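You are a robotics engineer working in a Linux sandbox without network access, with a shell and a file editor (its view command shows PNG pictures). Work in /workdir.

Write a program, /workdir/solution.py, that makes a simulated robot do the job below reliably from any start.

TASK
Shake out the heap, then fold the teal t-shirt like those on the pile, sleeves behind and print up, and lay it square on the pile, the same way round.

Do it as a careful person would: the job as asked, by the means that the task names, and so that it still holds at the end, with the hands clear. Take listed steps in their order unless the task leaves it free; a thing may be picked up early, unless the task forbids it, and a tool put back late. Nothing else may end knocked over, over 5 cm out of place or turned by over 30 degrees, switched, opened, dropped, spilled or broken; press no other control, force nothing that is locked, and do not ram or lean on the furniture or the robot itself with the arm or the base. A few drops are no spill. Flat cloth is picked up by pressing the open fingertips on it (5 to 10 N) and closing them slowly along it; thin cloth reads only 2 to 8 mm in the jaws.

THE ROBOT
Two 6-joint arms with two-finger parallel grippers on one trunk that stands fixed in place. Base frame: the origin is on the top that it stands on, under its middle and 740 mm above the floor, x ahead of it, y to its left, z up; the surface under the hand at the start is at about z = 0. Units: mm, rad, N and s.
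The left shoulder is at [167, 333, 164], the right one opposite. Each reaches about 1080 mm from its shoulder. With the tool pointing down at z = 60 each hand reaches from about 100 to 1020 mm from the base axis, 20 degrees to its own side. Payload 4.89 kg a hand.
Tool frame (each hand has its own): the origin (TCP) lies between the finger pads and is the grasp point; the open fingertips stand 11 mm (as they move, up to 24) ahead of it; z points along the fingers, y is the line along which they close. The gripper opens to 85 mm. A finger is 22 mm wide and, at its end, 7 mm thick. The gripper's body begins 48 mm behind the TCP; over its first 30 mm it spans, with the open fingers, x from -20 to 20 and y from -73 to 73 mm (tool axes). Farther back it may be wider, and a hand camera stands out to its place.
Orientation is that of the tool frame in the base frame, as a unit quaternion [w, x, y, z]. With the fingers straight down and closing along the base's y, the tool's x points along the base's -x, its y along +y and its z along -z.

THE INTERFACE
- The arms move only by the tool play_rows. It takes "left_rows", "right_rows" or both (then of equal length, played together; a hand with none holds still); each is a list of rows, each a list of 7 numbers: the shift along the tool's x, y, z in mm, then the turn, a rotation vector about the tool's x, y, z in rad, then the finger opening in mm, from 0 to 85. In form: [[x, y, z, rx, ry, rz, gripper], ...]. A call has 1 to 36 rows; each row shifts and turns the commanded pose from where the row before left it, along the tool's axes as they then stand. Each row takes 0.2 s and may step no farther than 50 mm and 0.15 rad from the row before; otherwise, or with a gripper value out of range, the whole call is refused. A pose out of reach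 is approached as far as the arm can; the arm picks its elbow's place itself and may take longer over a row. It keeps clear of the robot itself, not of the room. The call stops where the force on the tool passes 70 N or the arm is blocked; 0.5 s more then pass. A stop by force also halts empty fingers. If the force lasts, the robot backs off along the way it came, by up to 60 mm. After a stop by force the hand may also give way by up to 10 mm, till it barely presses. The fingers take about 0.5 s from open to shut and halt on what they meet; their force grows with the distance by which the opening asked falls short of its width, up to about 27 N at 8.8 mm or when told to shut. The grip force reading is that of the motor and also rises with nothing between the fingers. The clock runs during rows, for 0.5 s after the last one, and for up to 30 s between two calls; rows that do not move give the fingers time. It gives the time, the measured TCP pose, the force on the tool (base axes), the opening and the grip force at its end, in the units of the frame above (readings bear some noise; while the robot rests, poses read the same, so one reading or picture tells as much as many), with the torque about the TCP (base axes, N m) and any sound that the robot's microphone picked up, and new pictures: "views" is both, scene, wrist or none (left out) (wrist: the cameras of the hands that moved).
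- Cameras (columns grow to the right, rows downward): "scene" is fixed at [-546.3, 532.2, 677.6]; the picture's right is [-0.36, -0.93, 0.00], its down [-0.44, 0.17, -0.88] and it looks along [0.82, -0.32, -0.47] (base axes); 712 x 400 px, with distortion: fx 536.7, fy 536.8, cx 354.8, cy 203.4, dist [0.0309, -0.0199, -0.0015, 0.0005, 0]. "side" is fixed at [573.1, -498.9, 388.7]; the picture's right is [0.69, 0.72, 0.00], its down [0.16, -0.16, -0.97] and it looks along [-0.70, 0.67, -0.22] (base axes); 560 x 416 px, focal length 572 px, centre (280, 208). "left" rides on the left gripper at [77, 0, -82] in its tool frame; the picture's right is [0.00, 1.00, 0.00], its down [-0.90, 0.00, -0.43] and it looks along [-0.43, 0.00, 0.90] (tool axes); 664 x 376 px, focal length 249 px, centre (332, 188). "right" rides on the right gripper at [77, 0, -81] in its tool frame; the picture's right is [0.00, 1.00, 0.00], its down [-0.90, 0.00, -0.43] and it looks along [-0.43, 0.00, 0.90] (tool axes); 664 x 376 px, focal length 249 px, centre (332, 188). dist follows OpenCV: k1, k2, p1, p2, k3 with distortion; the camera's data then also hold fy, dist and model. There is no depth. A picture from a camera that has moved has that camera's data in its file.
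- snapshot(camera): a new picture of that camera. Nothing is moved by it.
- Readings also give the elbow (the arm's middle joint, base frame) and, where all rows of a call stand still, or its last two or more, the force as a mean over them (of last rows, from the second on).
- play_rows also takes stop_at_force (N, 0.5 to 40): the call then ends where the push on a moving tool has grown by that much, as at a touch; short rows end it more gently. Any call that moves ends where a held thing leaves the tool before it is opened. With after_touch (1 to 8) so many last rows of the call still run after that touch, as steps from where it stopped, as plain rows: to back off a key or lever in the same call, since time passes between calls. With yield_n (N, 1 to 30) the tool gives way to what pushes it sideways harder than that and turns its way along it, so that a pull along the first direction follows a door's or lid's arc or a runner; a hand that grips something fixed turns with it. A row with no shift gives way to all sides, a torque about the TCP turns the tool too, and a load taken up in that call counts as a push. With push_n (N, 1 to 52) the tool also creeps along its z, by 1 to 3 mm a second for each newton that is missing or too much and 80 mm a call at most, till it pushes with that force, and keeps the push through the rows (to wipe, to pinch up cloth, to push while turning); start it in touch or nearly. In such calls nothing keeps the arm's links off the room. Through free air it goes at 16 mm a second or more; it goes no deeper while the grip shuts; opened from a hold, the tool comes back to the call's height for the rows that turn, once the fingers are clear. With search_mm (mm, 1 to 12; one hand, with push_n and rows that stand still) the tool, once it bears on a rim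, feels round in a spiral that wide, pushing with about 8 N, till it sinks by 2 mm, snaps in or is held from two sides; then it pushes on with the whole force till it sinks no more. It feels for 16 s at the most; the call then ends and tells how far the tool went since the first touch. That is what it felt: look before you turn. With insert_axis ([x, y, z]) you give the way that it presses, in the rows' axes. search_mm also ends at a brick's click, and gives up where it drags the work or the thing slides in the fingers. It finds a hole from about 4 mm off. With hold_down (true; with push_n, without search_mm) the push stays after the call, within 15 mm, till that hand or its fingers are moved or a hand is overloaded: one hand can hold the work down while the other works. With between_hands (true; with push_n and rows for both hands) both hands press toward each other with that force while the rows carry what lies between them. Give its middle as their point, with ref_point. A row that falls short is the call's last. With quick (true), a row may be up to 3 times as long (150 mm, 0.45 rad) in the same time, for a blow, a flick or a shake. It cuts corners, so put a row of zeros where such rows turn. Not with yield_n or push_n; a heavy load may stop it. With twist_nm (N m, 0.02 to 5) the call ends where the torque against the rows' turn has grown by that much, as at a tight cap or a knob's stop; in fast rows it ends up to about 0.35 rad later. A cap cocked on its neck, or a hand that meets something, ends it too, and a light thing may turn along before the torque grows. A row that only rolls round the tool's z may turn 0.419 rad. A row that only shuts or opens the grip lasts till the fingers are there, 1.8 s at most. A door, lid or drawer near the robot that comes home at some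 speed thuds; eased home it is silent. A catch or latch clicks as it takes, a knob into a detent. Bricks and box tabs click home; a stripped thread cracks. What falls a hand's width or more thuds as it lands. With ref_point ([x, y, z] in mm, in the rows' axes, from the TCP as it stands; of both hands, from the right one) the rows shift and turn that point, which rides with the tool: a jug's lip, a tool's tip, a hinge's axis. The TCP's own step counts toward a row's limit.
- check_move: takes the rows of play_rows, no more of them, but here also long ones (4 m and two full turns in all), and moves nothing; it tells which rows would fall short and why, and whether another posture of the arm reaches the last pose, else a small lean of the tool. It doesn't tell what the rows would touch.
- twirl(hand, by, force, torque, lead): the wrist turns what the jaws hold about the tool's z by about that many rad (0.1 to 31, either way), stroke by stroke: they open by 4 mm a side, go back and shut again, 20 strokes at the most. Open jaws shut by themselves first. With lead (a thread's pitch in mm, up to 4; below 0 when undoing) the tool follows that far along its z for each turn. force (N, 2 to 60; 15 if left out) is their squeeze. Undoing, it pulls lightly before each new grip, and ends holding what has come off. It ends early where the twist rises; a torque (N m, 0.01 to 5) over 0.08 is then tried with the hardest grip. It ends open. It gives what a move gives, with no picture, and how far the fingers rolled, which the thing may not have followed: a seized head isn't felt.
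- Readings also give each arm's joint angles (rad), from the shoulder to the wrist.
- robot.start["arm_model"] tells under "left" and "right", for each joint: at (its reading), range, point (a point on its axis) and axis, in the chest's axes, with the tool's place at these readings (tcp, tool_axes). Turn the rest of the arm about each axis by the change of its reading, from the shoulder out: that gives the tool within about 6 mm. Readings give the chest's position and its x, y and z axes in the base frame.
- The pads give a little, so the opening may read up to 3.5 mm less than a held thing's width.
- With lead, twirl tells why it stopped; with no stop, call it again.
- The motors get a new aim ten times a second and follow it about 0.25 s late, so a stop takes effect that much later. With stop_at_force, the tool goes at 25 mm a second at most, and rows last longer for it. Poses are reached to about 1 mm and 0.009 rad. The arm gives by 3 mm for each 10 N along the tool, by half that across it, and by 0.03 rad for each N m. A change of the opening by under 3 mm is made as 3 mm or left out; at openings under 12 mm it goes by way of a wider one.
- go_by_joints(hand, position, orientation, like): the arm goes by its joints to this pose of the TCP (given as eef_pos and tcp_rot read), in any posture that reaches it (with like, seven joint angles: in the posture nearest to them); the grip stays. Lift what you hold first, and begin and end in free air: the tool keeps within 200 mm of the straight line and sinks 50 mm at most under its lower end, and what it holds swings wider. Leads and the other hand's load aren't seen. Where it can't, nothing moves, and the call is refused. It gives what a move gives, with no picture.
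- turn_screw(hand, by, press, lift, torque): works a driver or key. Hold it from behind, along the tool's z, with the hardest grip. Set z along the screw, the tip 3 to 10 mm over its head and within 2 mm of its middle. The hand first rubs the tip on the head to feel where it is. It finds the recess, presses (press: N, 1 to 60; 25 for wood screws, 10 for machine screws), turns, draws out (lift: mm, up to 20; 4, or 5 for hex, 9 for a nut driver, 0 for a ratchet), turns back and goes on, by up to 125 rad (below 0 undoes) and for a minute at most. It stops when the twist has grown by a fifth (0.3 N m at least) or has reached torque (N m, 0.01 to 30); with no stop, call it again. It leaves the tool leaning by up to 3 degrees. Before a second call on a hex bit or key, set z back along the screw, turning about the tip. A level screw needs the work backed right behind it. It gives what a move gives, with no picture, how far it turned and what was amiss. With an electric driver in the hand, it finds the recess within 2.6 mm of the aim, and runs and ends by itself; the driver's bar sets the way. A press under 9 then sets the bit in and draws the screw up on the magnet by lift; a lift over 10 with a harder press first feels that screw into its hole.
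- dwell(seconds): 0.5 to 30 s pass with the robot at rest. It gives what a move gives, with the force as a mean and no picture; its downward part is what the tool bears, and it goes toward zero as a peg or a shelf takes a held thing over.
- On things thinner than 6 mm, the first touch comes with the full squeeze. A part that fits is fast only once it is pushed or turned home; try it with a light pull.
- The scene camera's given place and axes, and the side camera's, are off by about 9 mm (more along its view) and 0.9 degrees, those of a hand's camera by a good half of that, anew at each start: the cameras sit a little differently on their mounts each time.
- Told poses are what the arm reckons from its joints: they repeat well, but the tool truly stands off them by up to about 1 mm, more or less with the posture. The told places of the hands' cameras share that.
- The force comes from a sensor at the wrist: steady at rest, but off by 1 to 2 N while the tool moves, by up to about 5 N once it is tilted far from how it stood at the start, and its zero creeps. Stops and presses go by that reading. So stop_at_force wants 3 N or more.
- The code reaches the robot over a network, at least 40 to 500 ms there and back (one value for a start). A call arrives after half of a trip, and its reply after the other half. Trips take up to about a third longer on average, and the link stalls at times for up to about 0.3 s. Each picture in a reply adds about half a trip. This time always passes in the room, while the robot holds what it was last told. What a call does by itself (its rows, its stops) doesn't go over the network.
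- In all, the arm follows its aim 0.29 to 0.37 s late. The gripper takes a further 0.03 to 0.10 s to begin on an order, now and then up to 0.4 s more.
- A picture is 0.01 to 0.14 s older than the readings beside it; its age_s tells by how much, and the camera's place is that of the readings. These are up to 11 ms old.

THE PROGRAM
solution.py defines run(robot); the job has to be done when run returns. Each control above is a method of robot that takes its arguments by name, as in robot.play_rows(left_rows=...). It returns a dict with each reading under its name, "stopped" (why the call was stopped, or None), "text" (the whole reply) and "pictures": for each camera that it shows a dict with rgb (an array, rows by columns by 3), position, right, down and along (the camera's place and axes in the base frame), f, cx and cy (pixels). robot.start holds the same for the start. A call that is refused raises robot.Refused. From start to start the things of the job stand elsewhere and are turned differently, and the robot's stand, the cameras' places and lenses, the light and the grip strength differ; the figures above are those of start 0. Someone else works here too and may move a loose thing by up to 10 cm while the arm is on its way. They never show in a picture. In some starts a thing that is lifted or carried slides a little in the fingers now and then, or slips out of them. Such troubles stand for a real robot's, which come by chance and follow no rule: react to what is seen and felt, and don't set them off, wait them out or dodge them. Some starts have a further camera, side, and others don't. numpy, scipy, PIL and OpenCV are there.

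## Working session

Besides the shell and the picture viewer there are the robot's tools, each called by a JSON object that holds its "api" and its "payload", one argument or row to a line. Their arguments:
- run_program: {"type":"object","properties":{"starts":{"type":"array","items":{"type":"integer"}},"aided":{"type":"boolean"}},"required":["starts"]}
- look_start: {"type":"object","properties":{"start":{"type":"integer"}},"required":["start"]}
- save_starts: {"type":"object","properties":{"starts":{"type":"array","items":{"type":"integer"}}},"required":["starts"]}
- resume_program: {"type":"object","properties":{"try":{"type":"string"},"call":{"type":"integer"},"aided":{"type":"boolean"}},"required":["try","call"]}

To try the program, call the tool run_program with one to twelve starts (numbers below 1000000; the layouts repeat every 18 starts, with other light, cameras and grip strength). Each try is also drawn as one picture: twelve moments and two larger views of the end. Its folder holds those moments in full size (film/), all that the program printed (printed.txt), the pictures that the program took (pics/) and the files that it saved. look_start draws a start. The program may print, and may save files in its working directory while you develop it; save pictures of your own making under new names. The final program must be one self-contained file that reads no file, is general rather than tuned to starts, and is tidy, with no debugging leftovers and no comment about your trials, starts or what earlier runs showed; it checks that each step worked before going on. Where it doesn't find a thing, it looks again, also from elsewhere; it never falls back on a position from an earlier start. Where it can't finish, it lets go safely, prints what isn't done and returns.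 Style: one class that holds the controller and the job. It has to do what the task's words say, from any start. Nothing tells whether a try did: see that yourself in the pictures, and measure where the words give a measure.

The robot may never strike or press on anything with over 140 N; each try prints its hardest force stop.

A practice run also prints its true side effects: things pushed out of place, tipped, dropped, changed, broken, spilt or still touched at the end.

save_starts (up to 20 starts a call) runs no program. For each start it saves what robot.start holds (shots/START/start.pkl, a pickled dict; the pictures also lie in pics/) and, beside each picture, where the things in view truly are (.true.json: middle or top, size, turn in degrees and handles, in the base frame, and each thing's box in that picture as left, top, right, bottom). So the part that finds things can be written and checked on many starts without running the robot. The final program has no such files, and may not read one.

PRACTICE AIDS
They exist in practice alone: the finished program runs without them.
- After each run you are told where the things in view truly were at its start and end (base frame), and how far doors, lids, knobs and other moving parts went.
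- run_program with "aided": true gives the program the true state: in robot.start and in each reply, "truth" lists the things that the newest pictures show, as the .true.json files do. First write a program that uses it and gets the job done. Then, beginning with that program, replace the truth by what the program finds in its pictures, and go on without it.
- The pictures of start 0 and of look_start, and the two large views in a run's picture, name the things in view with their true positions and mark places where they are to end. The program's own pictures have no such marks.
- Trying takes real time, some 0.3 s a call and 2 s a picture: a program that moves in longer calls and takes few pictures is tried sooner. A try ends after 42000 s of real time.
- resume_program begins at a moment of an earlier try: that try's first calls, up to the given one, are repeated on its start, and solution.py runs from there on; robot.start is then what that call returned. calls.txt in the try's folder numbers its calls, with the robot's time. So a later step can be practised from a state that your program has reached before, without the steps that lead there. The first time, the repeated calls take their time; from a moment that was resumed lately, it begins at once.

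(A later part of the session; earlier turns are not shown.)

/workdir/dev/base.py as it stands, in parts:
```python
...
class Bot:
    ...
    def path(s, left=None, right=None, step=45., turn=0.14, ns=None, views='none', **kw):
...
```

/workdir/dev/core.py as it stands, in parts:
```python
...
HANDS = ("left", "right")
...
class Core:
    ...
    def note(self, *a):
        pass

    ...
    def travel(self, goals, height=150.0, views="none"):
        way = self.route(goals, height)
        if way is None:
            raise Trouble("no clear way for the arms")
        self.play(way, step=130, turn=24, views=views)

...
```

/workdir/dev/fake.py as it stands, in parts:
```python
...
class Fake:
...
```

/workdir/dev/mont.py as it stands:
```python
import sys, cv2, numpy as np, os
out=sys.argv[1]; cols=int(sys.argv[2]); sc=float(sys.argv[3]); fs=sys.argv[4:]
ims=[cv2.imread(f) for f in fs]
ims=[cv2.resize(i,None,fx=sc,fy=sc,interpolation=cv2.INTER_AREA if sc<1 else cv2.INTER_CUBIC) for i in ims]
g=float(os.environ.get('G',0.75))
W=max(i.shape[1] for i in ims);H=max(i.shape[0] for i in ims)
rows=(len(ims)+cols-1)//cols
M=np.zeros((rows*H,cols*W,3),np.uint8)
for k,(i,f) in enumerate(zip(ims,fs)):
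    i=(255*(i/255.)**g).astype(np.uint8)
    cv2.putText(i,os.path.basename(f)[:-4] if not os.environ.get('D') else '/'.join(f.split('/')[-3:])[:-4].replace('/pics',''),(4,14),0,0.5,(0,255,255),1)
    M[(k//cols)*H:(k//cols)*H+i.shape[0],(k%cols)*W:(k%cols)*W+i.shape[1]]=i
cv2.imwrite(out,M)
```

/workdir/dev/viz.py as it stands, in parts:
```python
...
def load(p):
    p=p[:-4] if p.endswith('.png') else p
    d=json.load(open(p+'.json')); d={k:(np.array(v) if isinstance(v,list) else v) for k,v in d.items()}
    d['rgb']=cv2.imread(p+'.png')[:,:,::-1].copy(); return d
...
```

View /workdir/tmp/a.png

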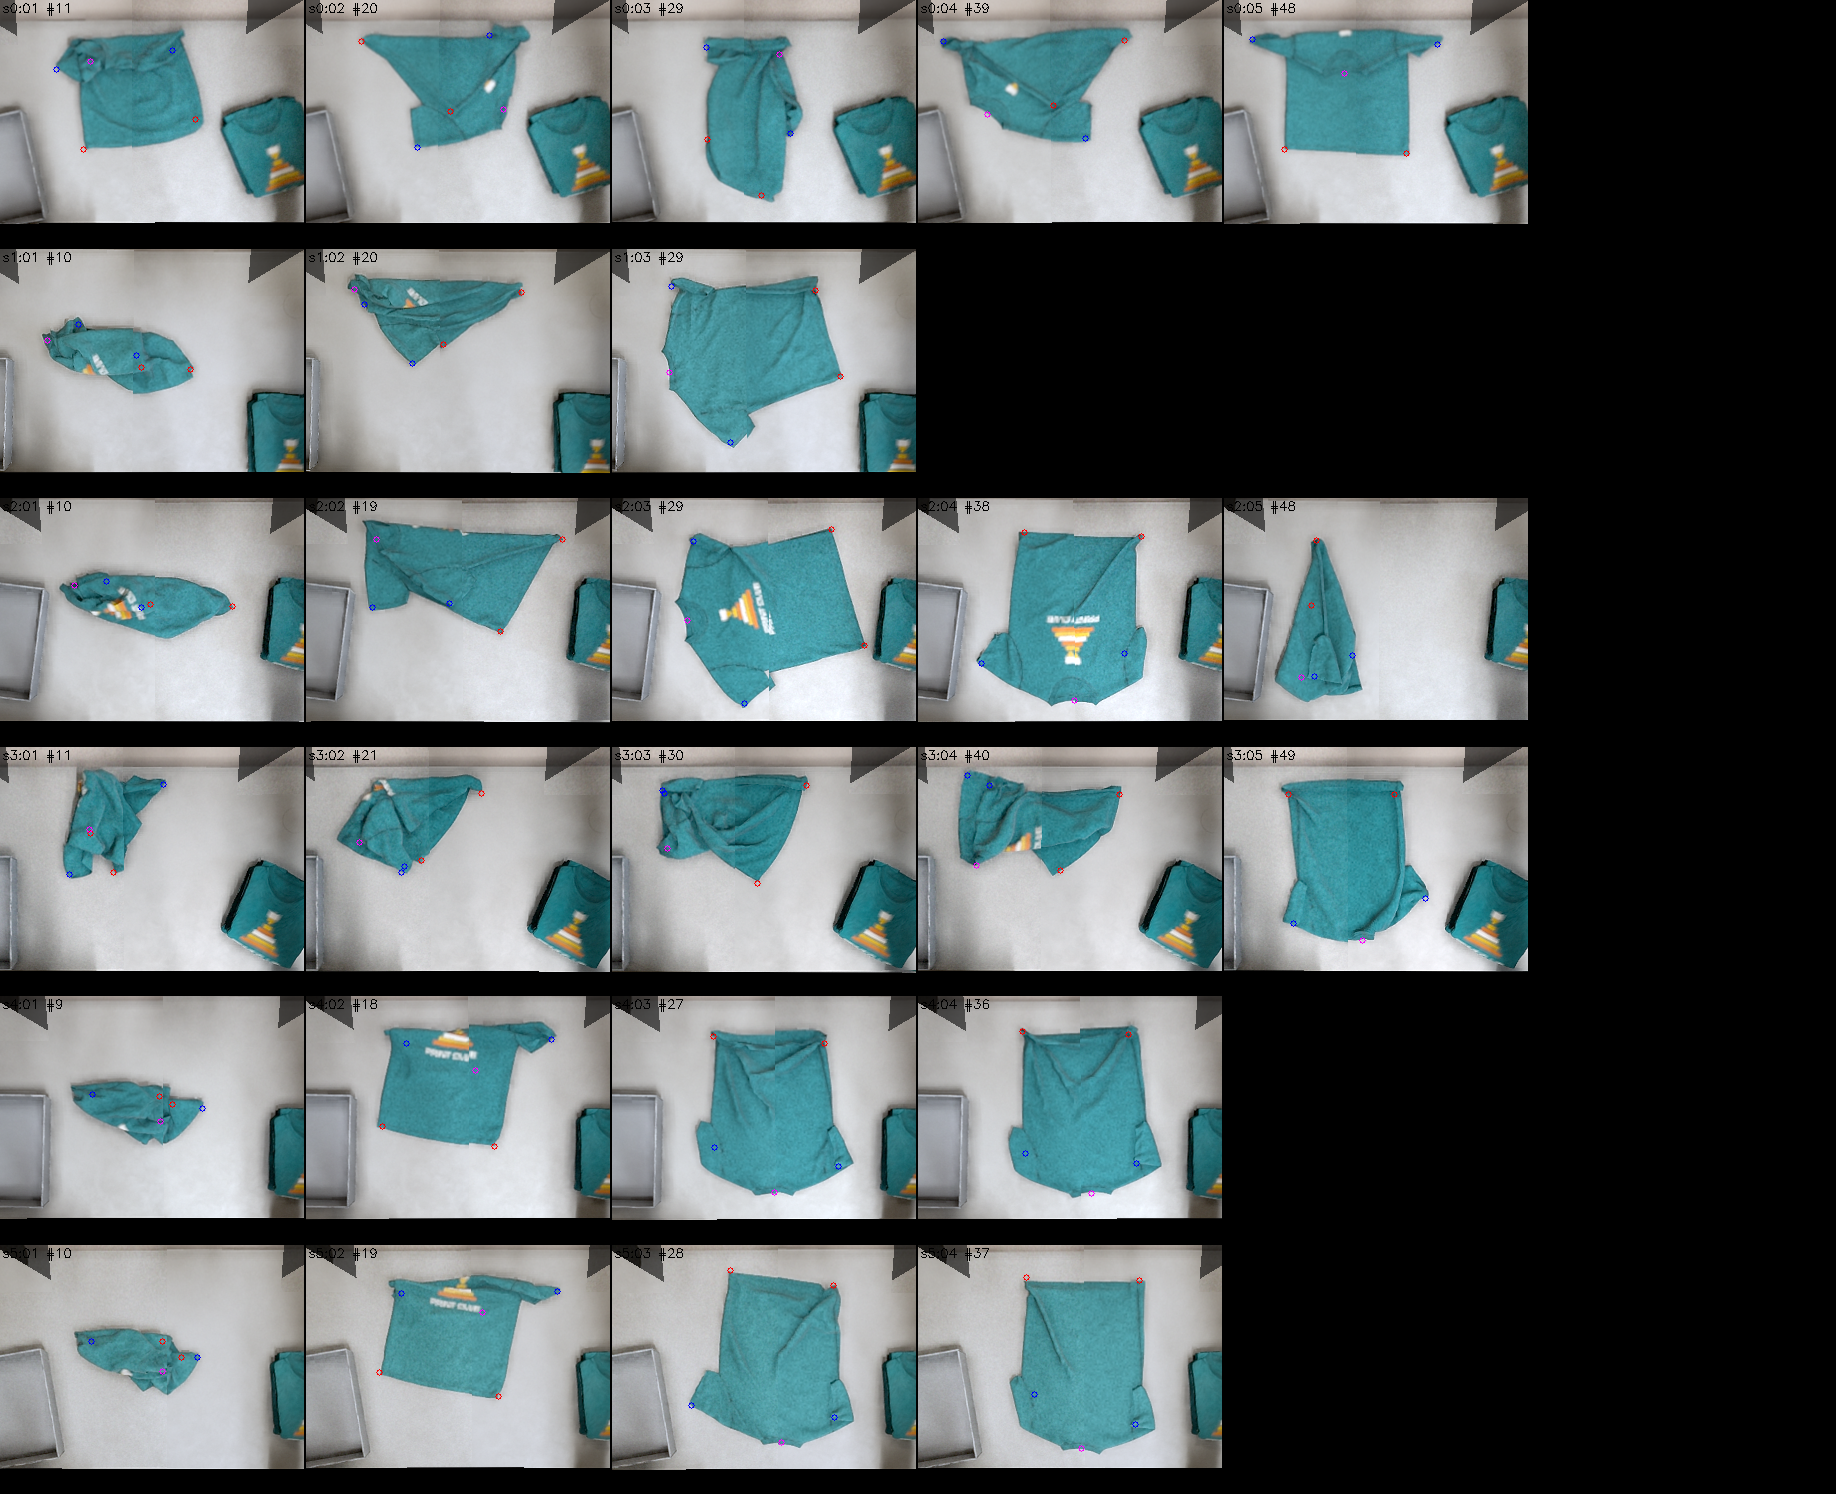

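View /workdir/tmp/b.png

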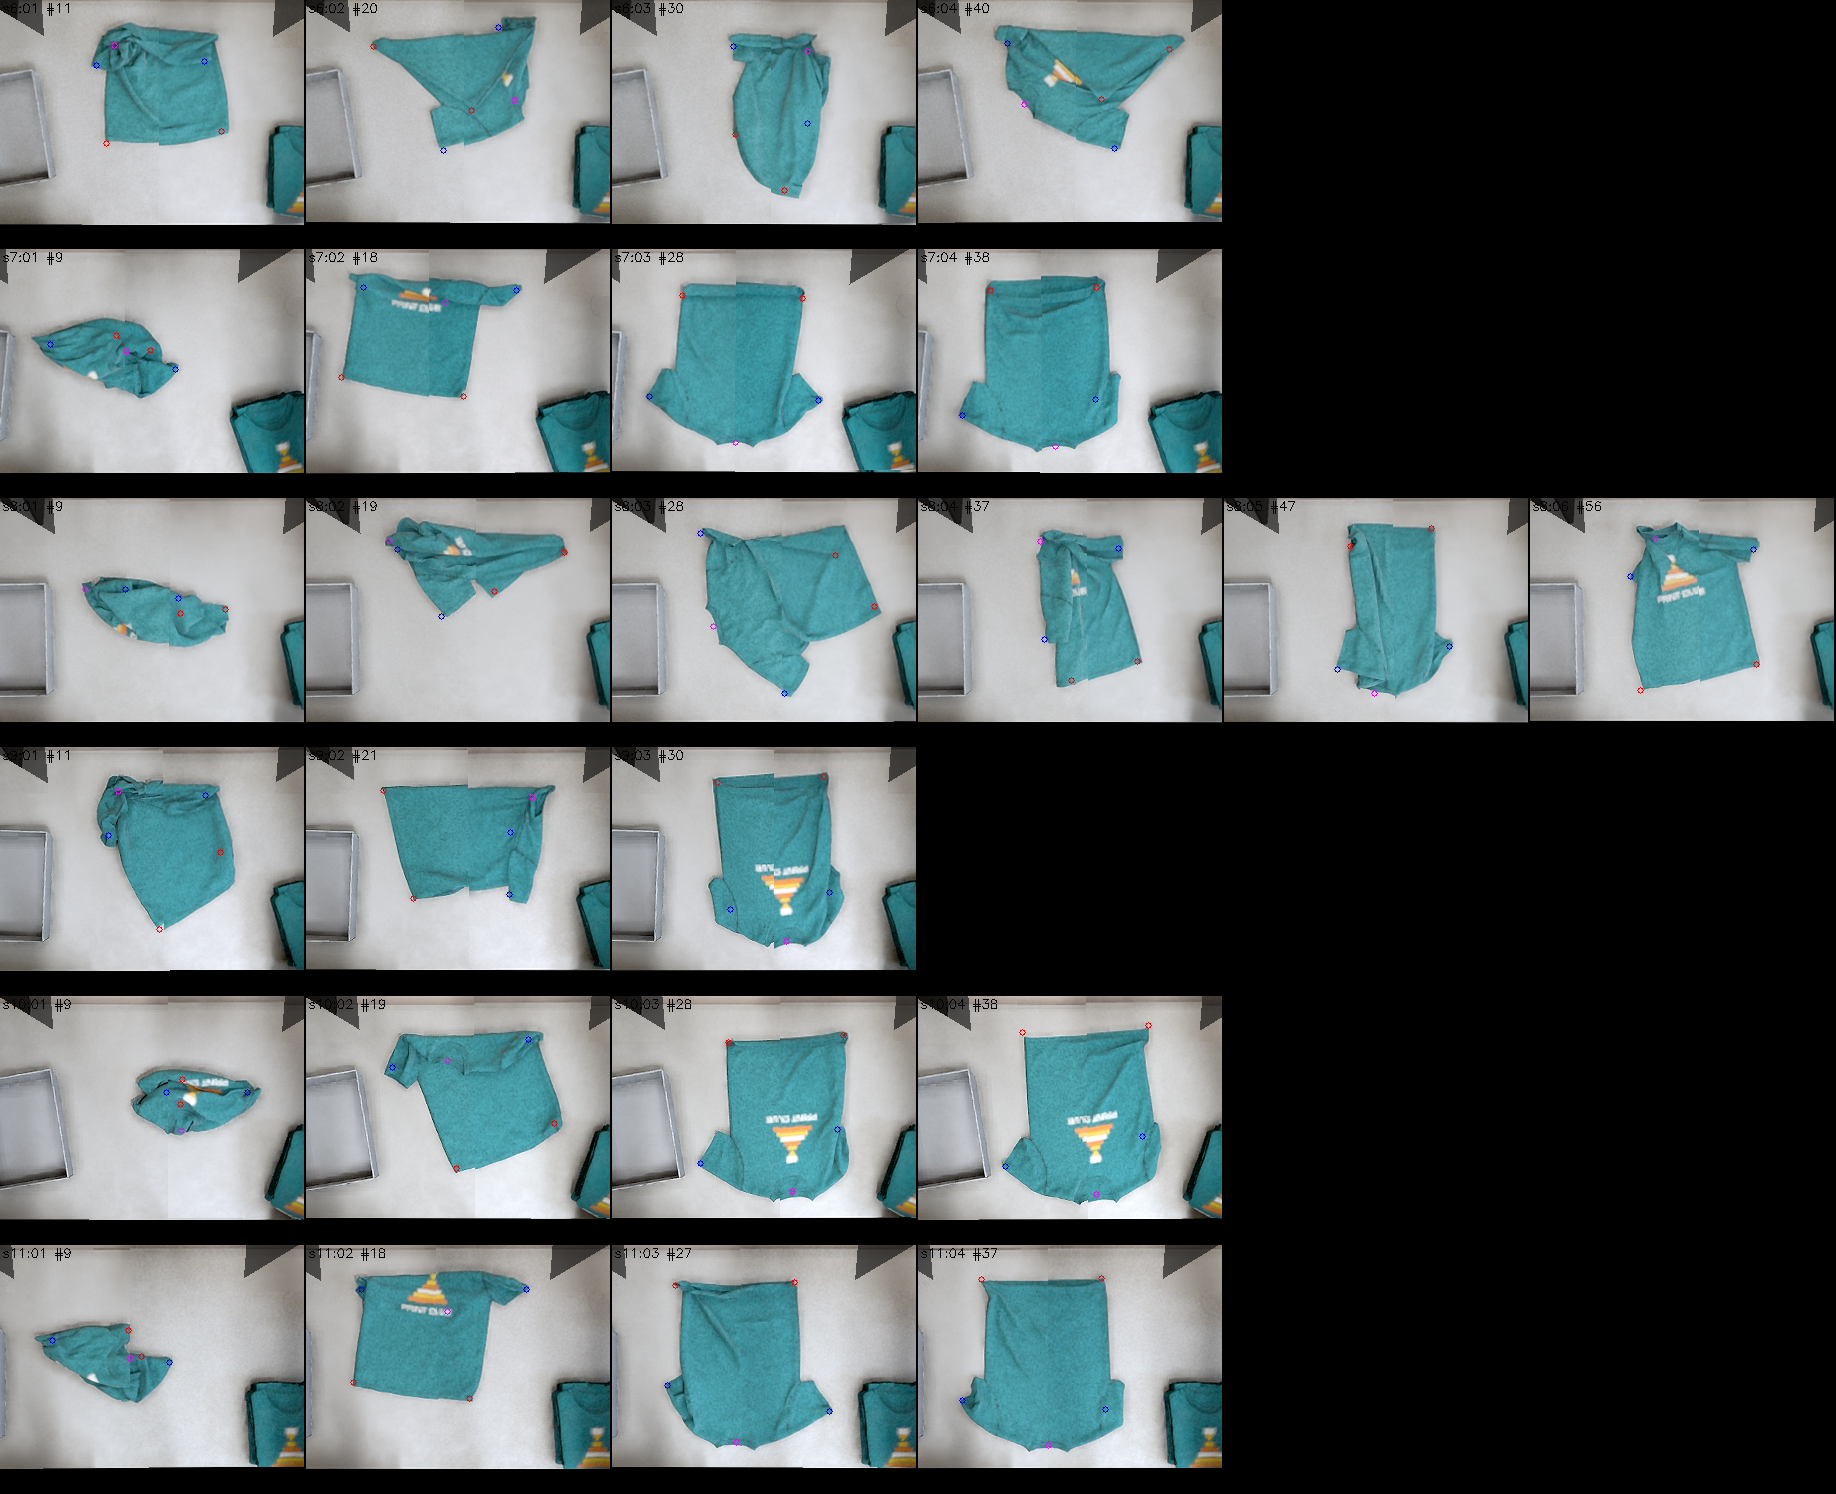

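```bash
cd /workdir; XR="(170,750)" YR="(-160,480)" python3 dev/looks.py tmp/a.png 3 1.1 runs/009_start7:3 runs/009_start0:5 runs/009_start11:4 runs/009_start2:3,4 runs/009_start5:4; cat dev/e5.py | head -40; ls runs/007_start2/pics | head -40; python3 - <<'E'
import pickle
for s in range(18):
    d=pickle.load(open(f'/workdir/shots/{s}/start.pkl','rb'))
    print(s,[(k,v['rgb'].shape[:2],round(v['f']),'dist' in v) for k,v in d['pictures'].items() if k in('left','right')],end='; ')
    import json,glob
    T={}
    for f in glob.glob(f'/workdir/shots/{s}/pics/*.true.json'):
        j=json.load(open(f)); j=j if isinstance(j,list) else j.get('things',j)
        for t in j:
            if 'folded' in t['name'] and t['centre'][2]>45: T['p']=(t['centre'][:2],t['yaw'] if 'yaw' in t else t.get('turn'))
            if 'tub' in t['name']: T['t']=(t['centre'][:2],t['yaw'] if 'yaw' in t else t.get('turn'))
    print(T)
E
```

```text
Q=dict(step=120,turn=.35,quick=True)
def run(robot):
    b = Bot(robot)
    b.go(left=([450, 300, 300], down(0, 0)), right=([450, -100, 300], down(0, 0)),**Q)
    def chk(h,p,R):
        p0,R0=b.pose(h)
        r=robot.check_move(**{h+'_rows':[[*map(float,R0.T@(np.array(p)-p0)),*map(float,Rot.from_matrix(R0.T@R).as_rotvec()),60.]]})
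        return r
    r=chk('left',[200,300,30],down(0)); print(r)
    r=chk('left',[450,-90,300],down(0)); print(r['text'])
    r=chk('left',[450,200,30],down(0)); print(r['text'])
    for z in (26,150,300):
      for yaw in (-120,-30,60):
        for rho in (200,230,260,290):
            a=np.radians(-40); p=[60+rho*np.cos(a),420+rho*np.sin(a),z]
            log(z,yaw,rho,chk('left',p,down(yaw-40))['text'][:150].replace('\n',' '))
    for (x,y) in ((150,0),(120,0),(150,100)):
      for yaw in (0,90,170):
        for z in (26,200): log(x,y,z,yaw,chk('right',[x,y,z],down(yaw))['text'][:150].replace('\n',' '))
    Z=[0,0,0,0,0,0]
    for k,(w,rows) in enumerate([(50,[Z+[50]]*5+[Z+[0]]),(50,[Z+[50]]*3+[Z+[30],Z+[0]]),(50,[Z+[0]]),(50,[Z+[50]]*4+[[.6*(-1)**i,0,0,0,0,0,g] for i,g in enumerate((38,26,13,0,0))]),(50,[Z+[50]]*4+[[1.5*(-1)**i,0,0,0,0,0,g] for i,g in enumerate((38,26,13,0,0))]),(85,[Z+[85]]*4+[Z+[0]])]):
        b.go(left=([500,280,60],None,w),right=([500,60,60],None,w),**Q)
        b.go(left=([500,280,tipz(w)+10],None,w),right=([500,60,tipz(w)+10],None,w))
        b.last=robot.play_rows(left_rows=rows,right_rows=rows,push_n=7); b.report(); b.grip={'left':0,'right':0}
        if k==0: print(b.last['text'])
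    for w in (85,60,40,20,0):
        b.go(right=([500,60,40],None,w),**Q)
        b.last=robot.play_rows(right_rows=[Z+[w]]*12,push_n=5); b.report()
000_left.json
000_left.png
000_right.json
000_right.png
000_scene.json
000_scene.png
000_side.json
000_side.png
0 [('right', (376, 664), 249, False), ('left', (376, 664), 249, False)]; {'t': ([311.0, 527.0], 12.0), 'p': ([381.0, -218.0], -70.0)}
1 [('right', (376, 664), 249, False), ('left', (376, 664), 249, False)]; {'t': ([329.0, 591.0], -1.0), 'p': ([270.0, -270.0], -92.0)}
2 [('right', (376, 664), 249, False), ('left', (376, 664), 249, False)]; {'p': ([429.0, -318.0], -101.0), 't': ([394.0, 498.0], -7.0)}
3 [('right', (376, 664), 249, False), ('left', (376, 664), 249, False)]; {'t': ([334.0, 581.0], 0.0), 'p': ([323.0, -231.0], -117.0)}
4 [('right', (376, 664), 249, False), ('left', (376, 664), 249, False)]; {'p': ([344.0, -334.0], -94.0), 't': ([364.0, 486.0], -1.0)}
5 [('right', (376, 664), 249, False), ('left', (376, 664), 249, False)]; {'t': ([337.0, 472.0], 9.0), 'p': ([372.0, -346.0], -90.0)}
6 [('right', (376, 664), 249, False), ('left', (376, 664), 249, False)]; {'t': ([416.0, 493.0], 9.0), 'p': ([315.0, -322.0], -94.0)}
7 [('right', (376, 664), 249, False), ('left', (376, 664), 249, False)]; {'t': ([411.0, 600.0], -5.0)}
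8 [('right', (376, 664), 249, False), ('left', (376, 664), 249, False)]; {'t': ([391.0, 487.0], 1.0)}
9 [('right', (376, 664), 249, False), ('left', (376, 664), 249, False)]; {'t': ([397.0, 485.0], -2.0)}
10 [('right', (376, 664), 249, False), ('left', (376, 664), 249, False)]; {'t': ([417.0, 449.0], 10.0), 'p': ([298.0, -344.0], -114.0)}
11 [('right', (376, 664), 249, False), ('left', (376, 664), 249, False)]; {'t': ([409.0, 612.0], 0.0), 'p': ([290.0, -273.0], -90.0)}
12 [('right', (376, 664), 249, False), ('left', (376, 664), 249, False)]; {'t': ([409.0, 533.0], -12.0)}
13 [('right', (376, 664), 249, False), ('left', (376, 664), 249, False)]; {'t': ([381.0, 520.0], -4.0), 'p': ([312.0, -374.0], -88.0)}
14 [('right', (376, 664), 249, False), ('left', (376, 664), 249, False)]; {'t': ([324.0, 590.0], 10.0), 'p': ([246.0, -202.0], -119.0)}
15 [('right', (376, 664), 249, False), ('left', (376, 664), 249, False)]; {'t': ([394.0, 482.0], 23.0), 'p': ([449.0, -352.0], -74.0)}
16 [('right', (376, 664), 249, False), ('left', (376, 664), 249, False)]; {'t': ([362.0, 497.0], 14.0), 'p': ([313.0, -284.0], -81.0)}
17 [('right', (376, 664), 249, False), ('left', (376, 664), 249, False)]; {'t': ([401.0, 588.0], -17.0), 'p': ([265.0, -257.0], -80.0)}
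```

View /workdir/tmp/a.png

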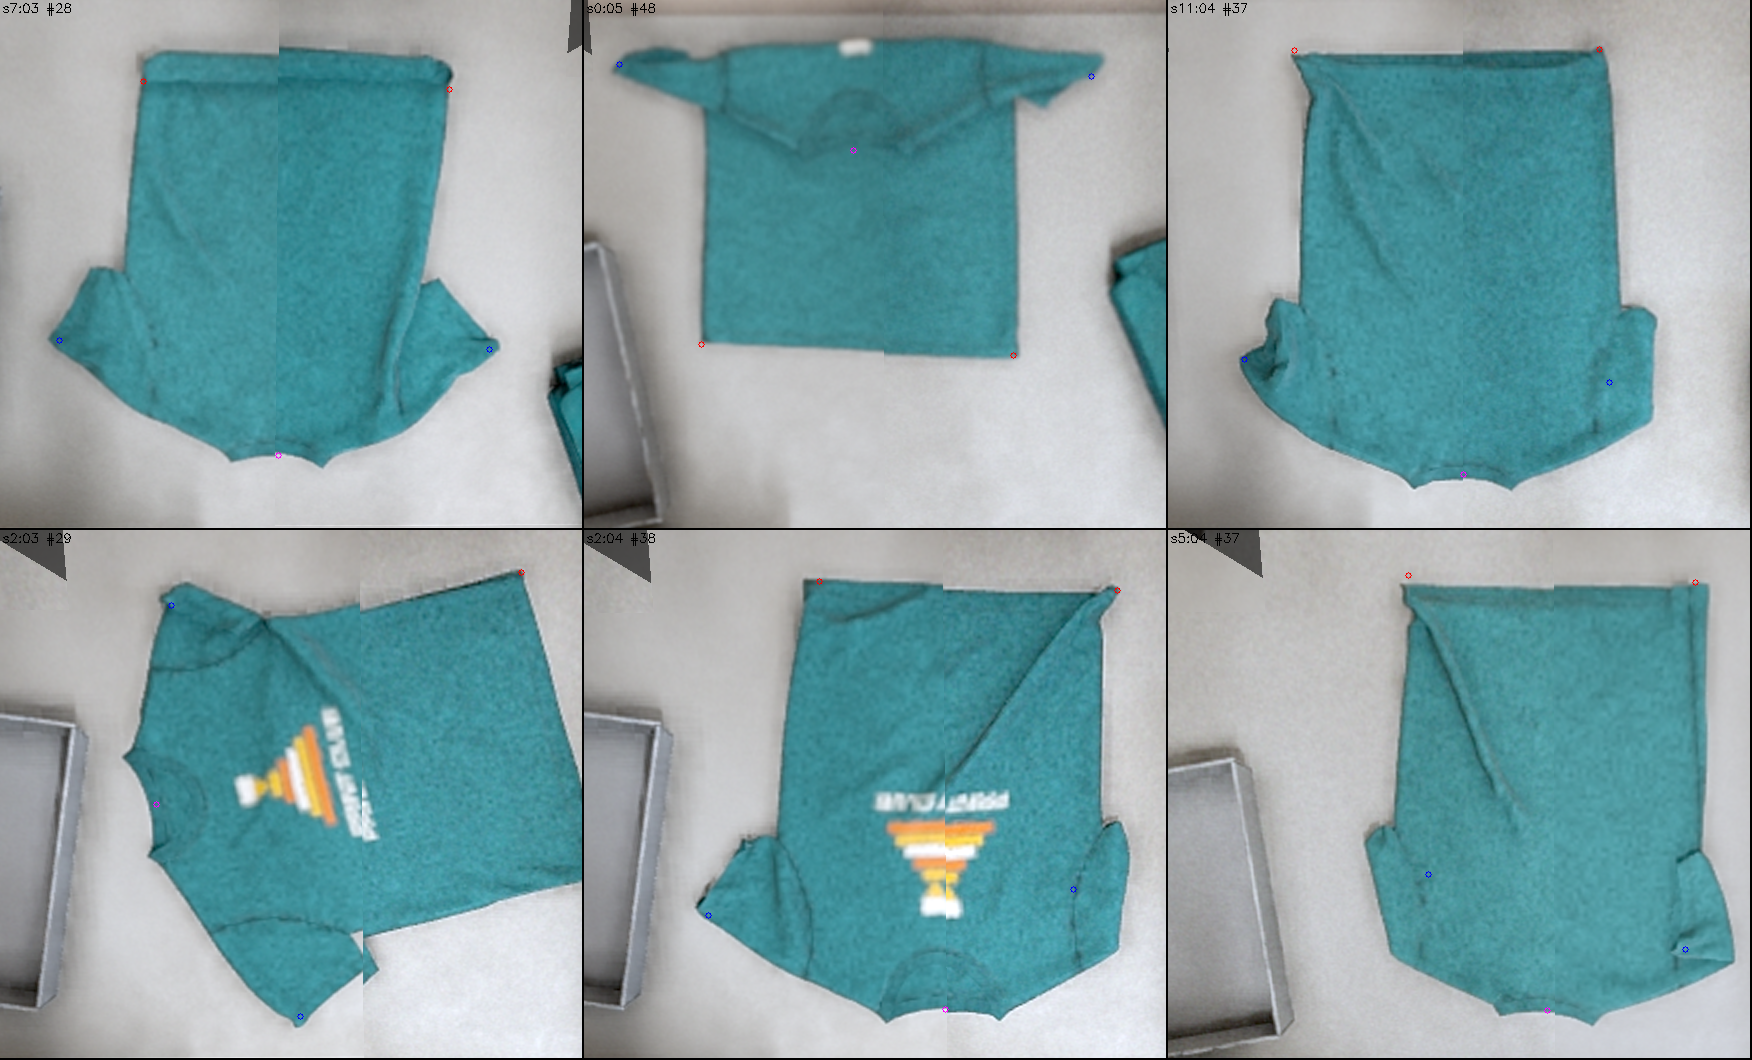

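```bash
cd /workdir
python3 -c "import cv2; print(cv2.__version__, hasattr(cv2,'SIFT_create'))"
cat > dev/e7.py <<'E'
class Job(DevMixin,Core):
    def run(self):
        views=[]
        for L,R in [((380,280,490,0,-20,0),(380,-150,490,0,-20,0)),
                    ((330,330,330,-80,0,0),(430,-60,300,-100,0,0)),
                    ((480,200,400,-165,10,0),(480,-220,330,-150,0,0)),
                    ((430,160,260,-100,0,15),(360,-280,400,60,0,0)),
                    ((400,200,330,80,0,0),(520,-130,300,165,0,0)),
                    ((450,240,490,0,-9,0),(450,-40,490,0,-9,0))]:
            self.travel({'left':np.array([*L,85.]),'right':np.array([*R,85.])},views='wrist')
            views.append({h:self.state['pictures'][h] for h in HANDS})
        self.note('dump',dict(pics=[views[0][h] for h in HANDS],views=views))
def run(robot):
    try: Job(robot).run()
    except Trouble as e: print('TROUBLE',e)
E
cat dev/core.py dev/hooks.py dev/e7.py > solution.py; cat > tmp/dry.py <<'E'
import sys,os,runpy,pickle
os.makedirs('/workdir/tmp/start1',exist_ok=True); os.chdir('/workdir/tmp/start1'); sys.path.insert(0,'/workdir/dev')
import fake
if os.path.exists('log.txt'): os.remove('log.txt')
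r=fake.Fake(int(sys.argv[1]) if len(sys.argv)>1 else 1)
runpy.run_path('/workdir/solution.py')['run'](r); print(r.t)
E
python3 tmp/dry.py 0; python3 tmp/dry.py 10
```

```text
4.12.0 True
12.2
12.0
```

{"api": "run_program", "payload": {
  "starts": [0,2,8,9,14,15],
  "aided": true
}}

```text
start 0: the program ran to its end; ended at 14 s after 6 calls; force stops 0; side effects: none; picture: runs/010_start0/film.png
truly, at the start (base frame, mm): teal t-shirt middle [126.0, 90.0, 35.0], its own corners (two of the hem, then the upper outer ends) [[207.0, 85.0, 2.0], [131.0, 67.0, 1.0], [109.0, 188.0, 1.0], [187.0, 17.0, 3.0]], the middle of its top edge [35.0, 143.0, 2.0], 17% lying open; boxed spool middle [440.0, 900.0, 315.0], turned 0.0 degrees; boxed spool middle [355.0, 907.0, 315.0], turned 0.0 degrees; boxed spool middle [270.0, 904.0, 315.0], turned 0.0 degrees; boxed spool middle [610.0, 903.0, 315.0], turned 0.0 degrees; washing tub middle [311.0, 527.0, 30.0], turned 12.0 degrees; boxed spool middle [100.0, 896.0, 315.0], turned 0.0 degrees; folded teal t-shirt middle [381.0, -218.0, 52.0], turned -70.0 degrees; folded teal t-shirt middle [392.0, -216.0, 31.0], turned -69.0 degrees
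truly, at the end (base frame, mm): teal t-shirt middle [126.0, 90.0, 35.0], its own corners (two of the hem, then the upper outer ends) [[207.0, 85.0, 2.0], [131.0, 67.0, 1.0], [109.0, 188.0, 1.0], [187.0, 17.0, 3.0]], the middle of its top edge [35.0, 143.0, 2.0], 17% lying open

start 2: the program ran to its end; ended at 13 s after 6 calls; force stops 0; side effects: none; picture: runs/010_start2/film.png
truly, at the start (base frame, mm): teal t-shirt middle [194.0, 60.0, 35.0], its own corners (two of the hem, then the upper outer ends) [[113.0, 65.0, 2.0], [189.0, 83.0, 1.0], [211.0, -38.0, 1.0], [133.0, 133.0, 3.0]], the middle of its top edge [285.0, 7.0, 2.0], 17% lying open; boxed spool middle [660.0, 852.0, 315.0], turned 0.0 degrees; boxed spool middle [490.0, 850.0, 315.0], turned 0.0 degrees; boxed spool middle [405.0, 857.0, 315.0], turned 0.0 degrees; folded teal t-shirt middle [429.0, -318.0, 52.0], turned -101.0 degrees; folded teal t-shirt middle [438.0, -329.0, 31.0], turned -99.0 degrees; washing tub middle [394.0, 498.0, 30.0], turned -7.0 degrees; boxed spool middle [320.0, 853.0, 315.0], turned 0.0 degrees; folded teal t-shirt middle [433.0, -323.0, 10.0], turned -102.0 degrees
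truly, at the end (base frame, mm): teal t-shirt middle [194.0, 60.0, 35.0], its own corners (two of the hem, then the upper outer ends) [[113.0, 65.0, 2.0], [189.0, 83.0, 1.0], [211.0, -38.0, 1.0], [133.0, 133.0, 3.0]], the middle of its top edge [285.0, 7.0, 2.0], 17% lying open

start 8: the program ran to its end; ended at 19 s after 6 calls; force stops 0; side effects: none; picture: runs/010_start8/film.png
truly, at the start (base frame, mm): teal t-shirt middle [194.0, 60.0, 35.0], its own corners (two of the hem, then the upper outer ends) [[113.0, 65.0, 2.0], [189.0, 83.0, 1.0], [211.0, -38.0, 1.0], [133.0, 133.0, 3.0]], the middle of its top edge [285.0, 7.0, 2.0], 17% lying open; washing tub middle [391.0, 487.0, 30.0], turned 1.0 degrees; boxed spool middle [490.0, 850.0, 315.0], turned 0.0 degrees; boxed spool middle [405.0, 857.0, 315.0], turned 0.0 degrees; boxed spool middle [320.0, 853.0, 315.0], turned 0.0 degrees; boxed spool middle [660.0, 852.0, 315.0], turned 0.0 degrees
truly, at the end (base frame, mm): teal t-shirt middle [194.0, 60.0, 35.0], its own corners (two of the hem, then the upper outer ends) [[113.0, 65.0, 2.0], [189.0, 83.0, 1.0], [211.0, -38.0, 1.0], [133.0, 133.0, 3.0]], the middle of its top edge [285.0, 7.0, 2.0], 17% lying open

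start 9: the program ran to its end; ended at 13 s after 6 calls; force stops 0; side effects: none; picture: runs/010_start9/film.png
truly, at the start (base frame, mm): teal t-shirt middle [176.0, 40.0, 35.0], its own corners (two of the hem, then the upper outer ends) [[257.0, 35.0, 2.0], [181.0, 17.0, 1.0], [159.0, 138.0, 1.0], [237.0, -33.0, 3.0]], the middle of its top edge [85.0, 93.0, 2.0], 17% lying open; washing tub middle [397.0, 485.0, 30.0], turned -2.0 degrees; boxed spool middle [490.0, 850.0, 315.0], turned 0.0 degrees
truly, at the end (base frame, mm): teal t-shirt middle [176.0, 40.0, 35.0], its own corners (two of the hem, then the upper outer ends) [[257.0, 35.0, 2.0], [181.0, 17.0, 1.0], [159.0, 138.0, 1.0], [237.0, -33.0, 3.0]], the middle of its top edge [85.0, 93.0, 2.0], 17% lying open

start 14: the program ran to its end; ended at 15 s after 6 calls; force stops 0; side effects: none; picture: runs/010_start14/film.png
truly, at the start (base frame, mm): teal t-shirt middle [194.0, 160.0, 35.0], its own corners (two of the hem, then the upper outer ends) [[113.0, 165.0, 2.0], [189.0, 183.0, 1.0], [211.0, 62.0, 1.0], [133.0, 233.0, 3.0]], the middle of its top edge [285.0, 107.0, 2.0], 17% lying open; boxed spool middle [490.0, 950.0, 315.0], turned 0.0 degrees; washing tub middle [324.0, 590.0, 30.0], turned 10.0 degrees; boxed spool middle [660.0, 953.0, 315.0], turned 0.0 degrees; boxed spool middle [405.0, 958.0, 315.0], turned 0.0 degrees; folded teal t-shirt middle [246.0, -202.0, 52.0], turned -119.0 degrees; folded teal t-shirt middle [253.0, -205.0, 31.0], turned -118.0 degrees; boxed spool middle [320.0, 954.0, 315.0], turned 0.0 degrees; folded teal t-shirt middle [250.0, -197.0, 10.0], turned -121.0 degrees
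truly, at the end (base frame, mm): teal t-shirt middle [194.0, 160.0, 35.0], its own corners (two of the hem, then the upper outer ends) [[113.0, 165.0, 2.0], [189.0, 183.0, 1.0], [211.0, 62.0, 1.0], [133.0, 233.0, 3.0]], the middle of its top edge [285.0, 107.0, 2.0], 17% lying open

start 15: the program ran to its end; ended at 13 s after 6 calls; force stops 0; side effects: none; picture: runs/010_start15/film.png
truly, at the start (base frame, mm): teal t-shirt middle [194.0, 60.0, 35.0], its own corners (two of the hem, then the upper outer ends) [[113.0, 65.0, 2.0], [189.0, 83.0, 1.0], [211.0, -38.0, 1.0], [133.0, 133.0, 3.0]], the middle of its top edge [285.0, 7.0, 2.0], 17% lying open; washing tub middle [394.0, 482.0, 30.0], turned 23.0 degrees; folded teal t-shirt middle [449.0, -352.0, 52.0], turned -74.0 degrees; folded teal t-shirt middle [461.0, -347.0, 31.0], turned -73.0 degrees; folded teal t-shirt middle [454.0, -342.0, 10.0], turned -75.0 degrees
truly, at the end (base frame, mm): teal t-shirt middle [194.0, 60.0, 35.0], its own corners (two of the hem, then the upper outer ends) [[113.0, 65.0, 2.0], [189.0, 83.0, 1.0], [211.0, -38.0, 1.0], [133.0, 133.0, 3.0]], the middle of its top edge [285.0, 7.0, 2.0], 17% lying open
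```

```bash
cd /workdir; python3 dev/mont.py tmp/a.png 4 0.62 runs/010_start14/pics/00[1-6]_{left,right}.png; python3 dev/mont.py tmp/b.png 3 0.8 runs/010_start{0,2,8,9,14,15}/pics/006_right.png
```

```text
(no output)
```

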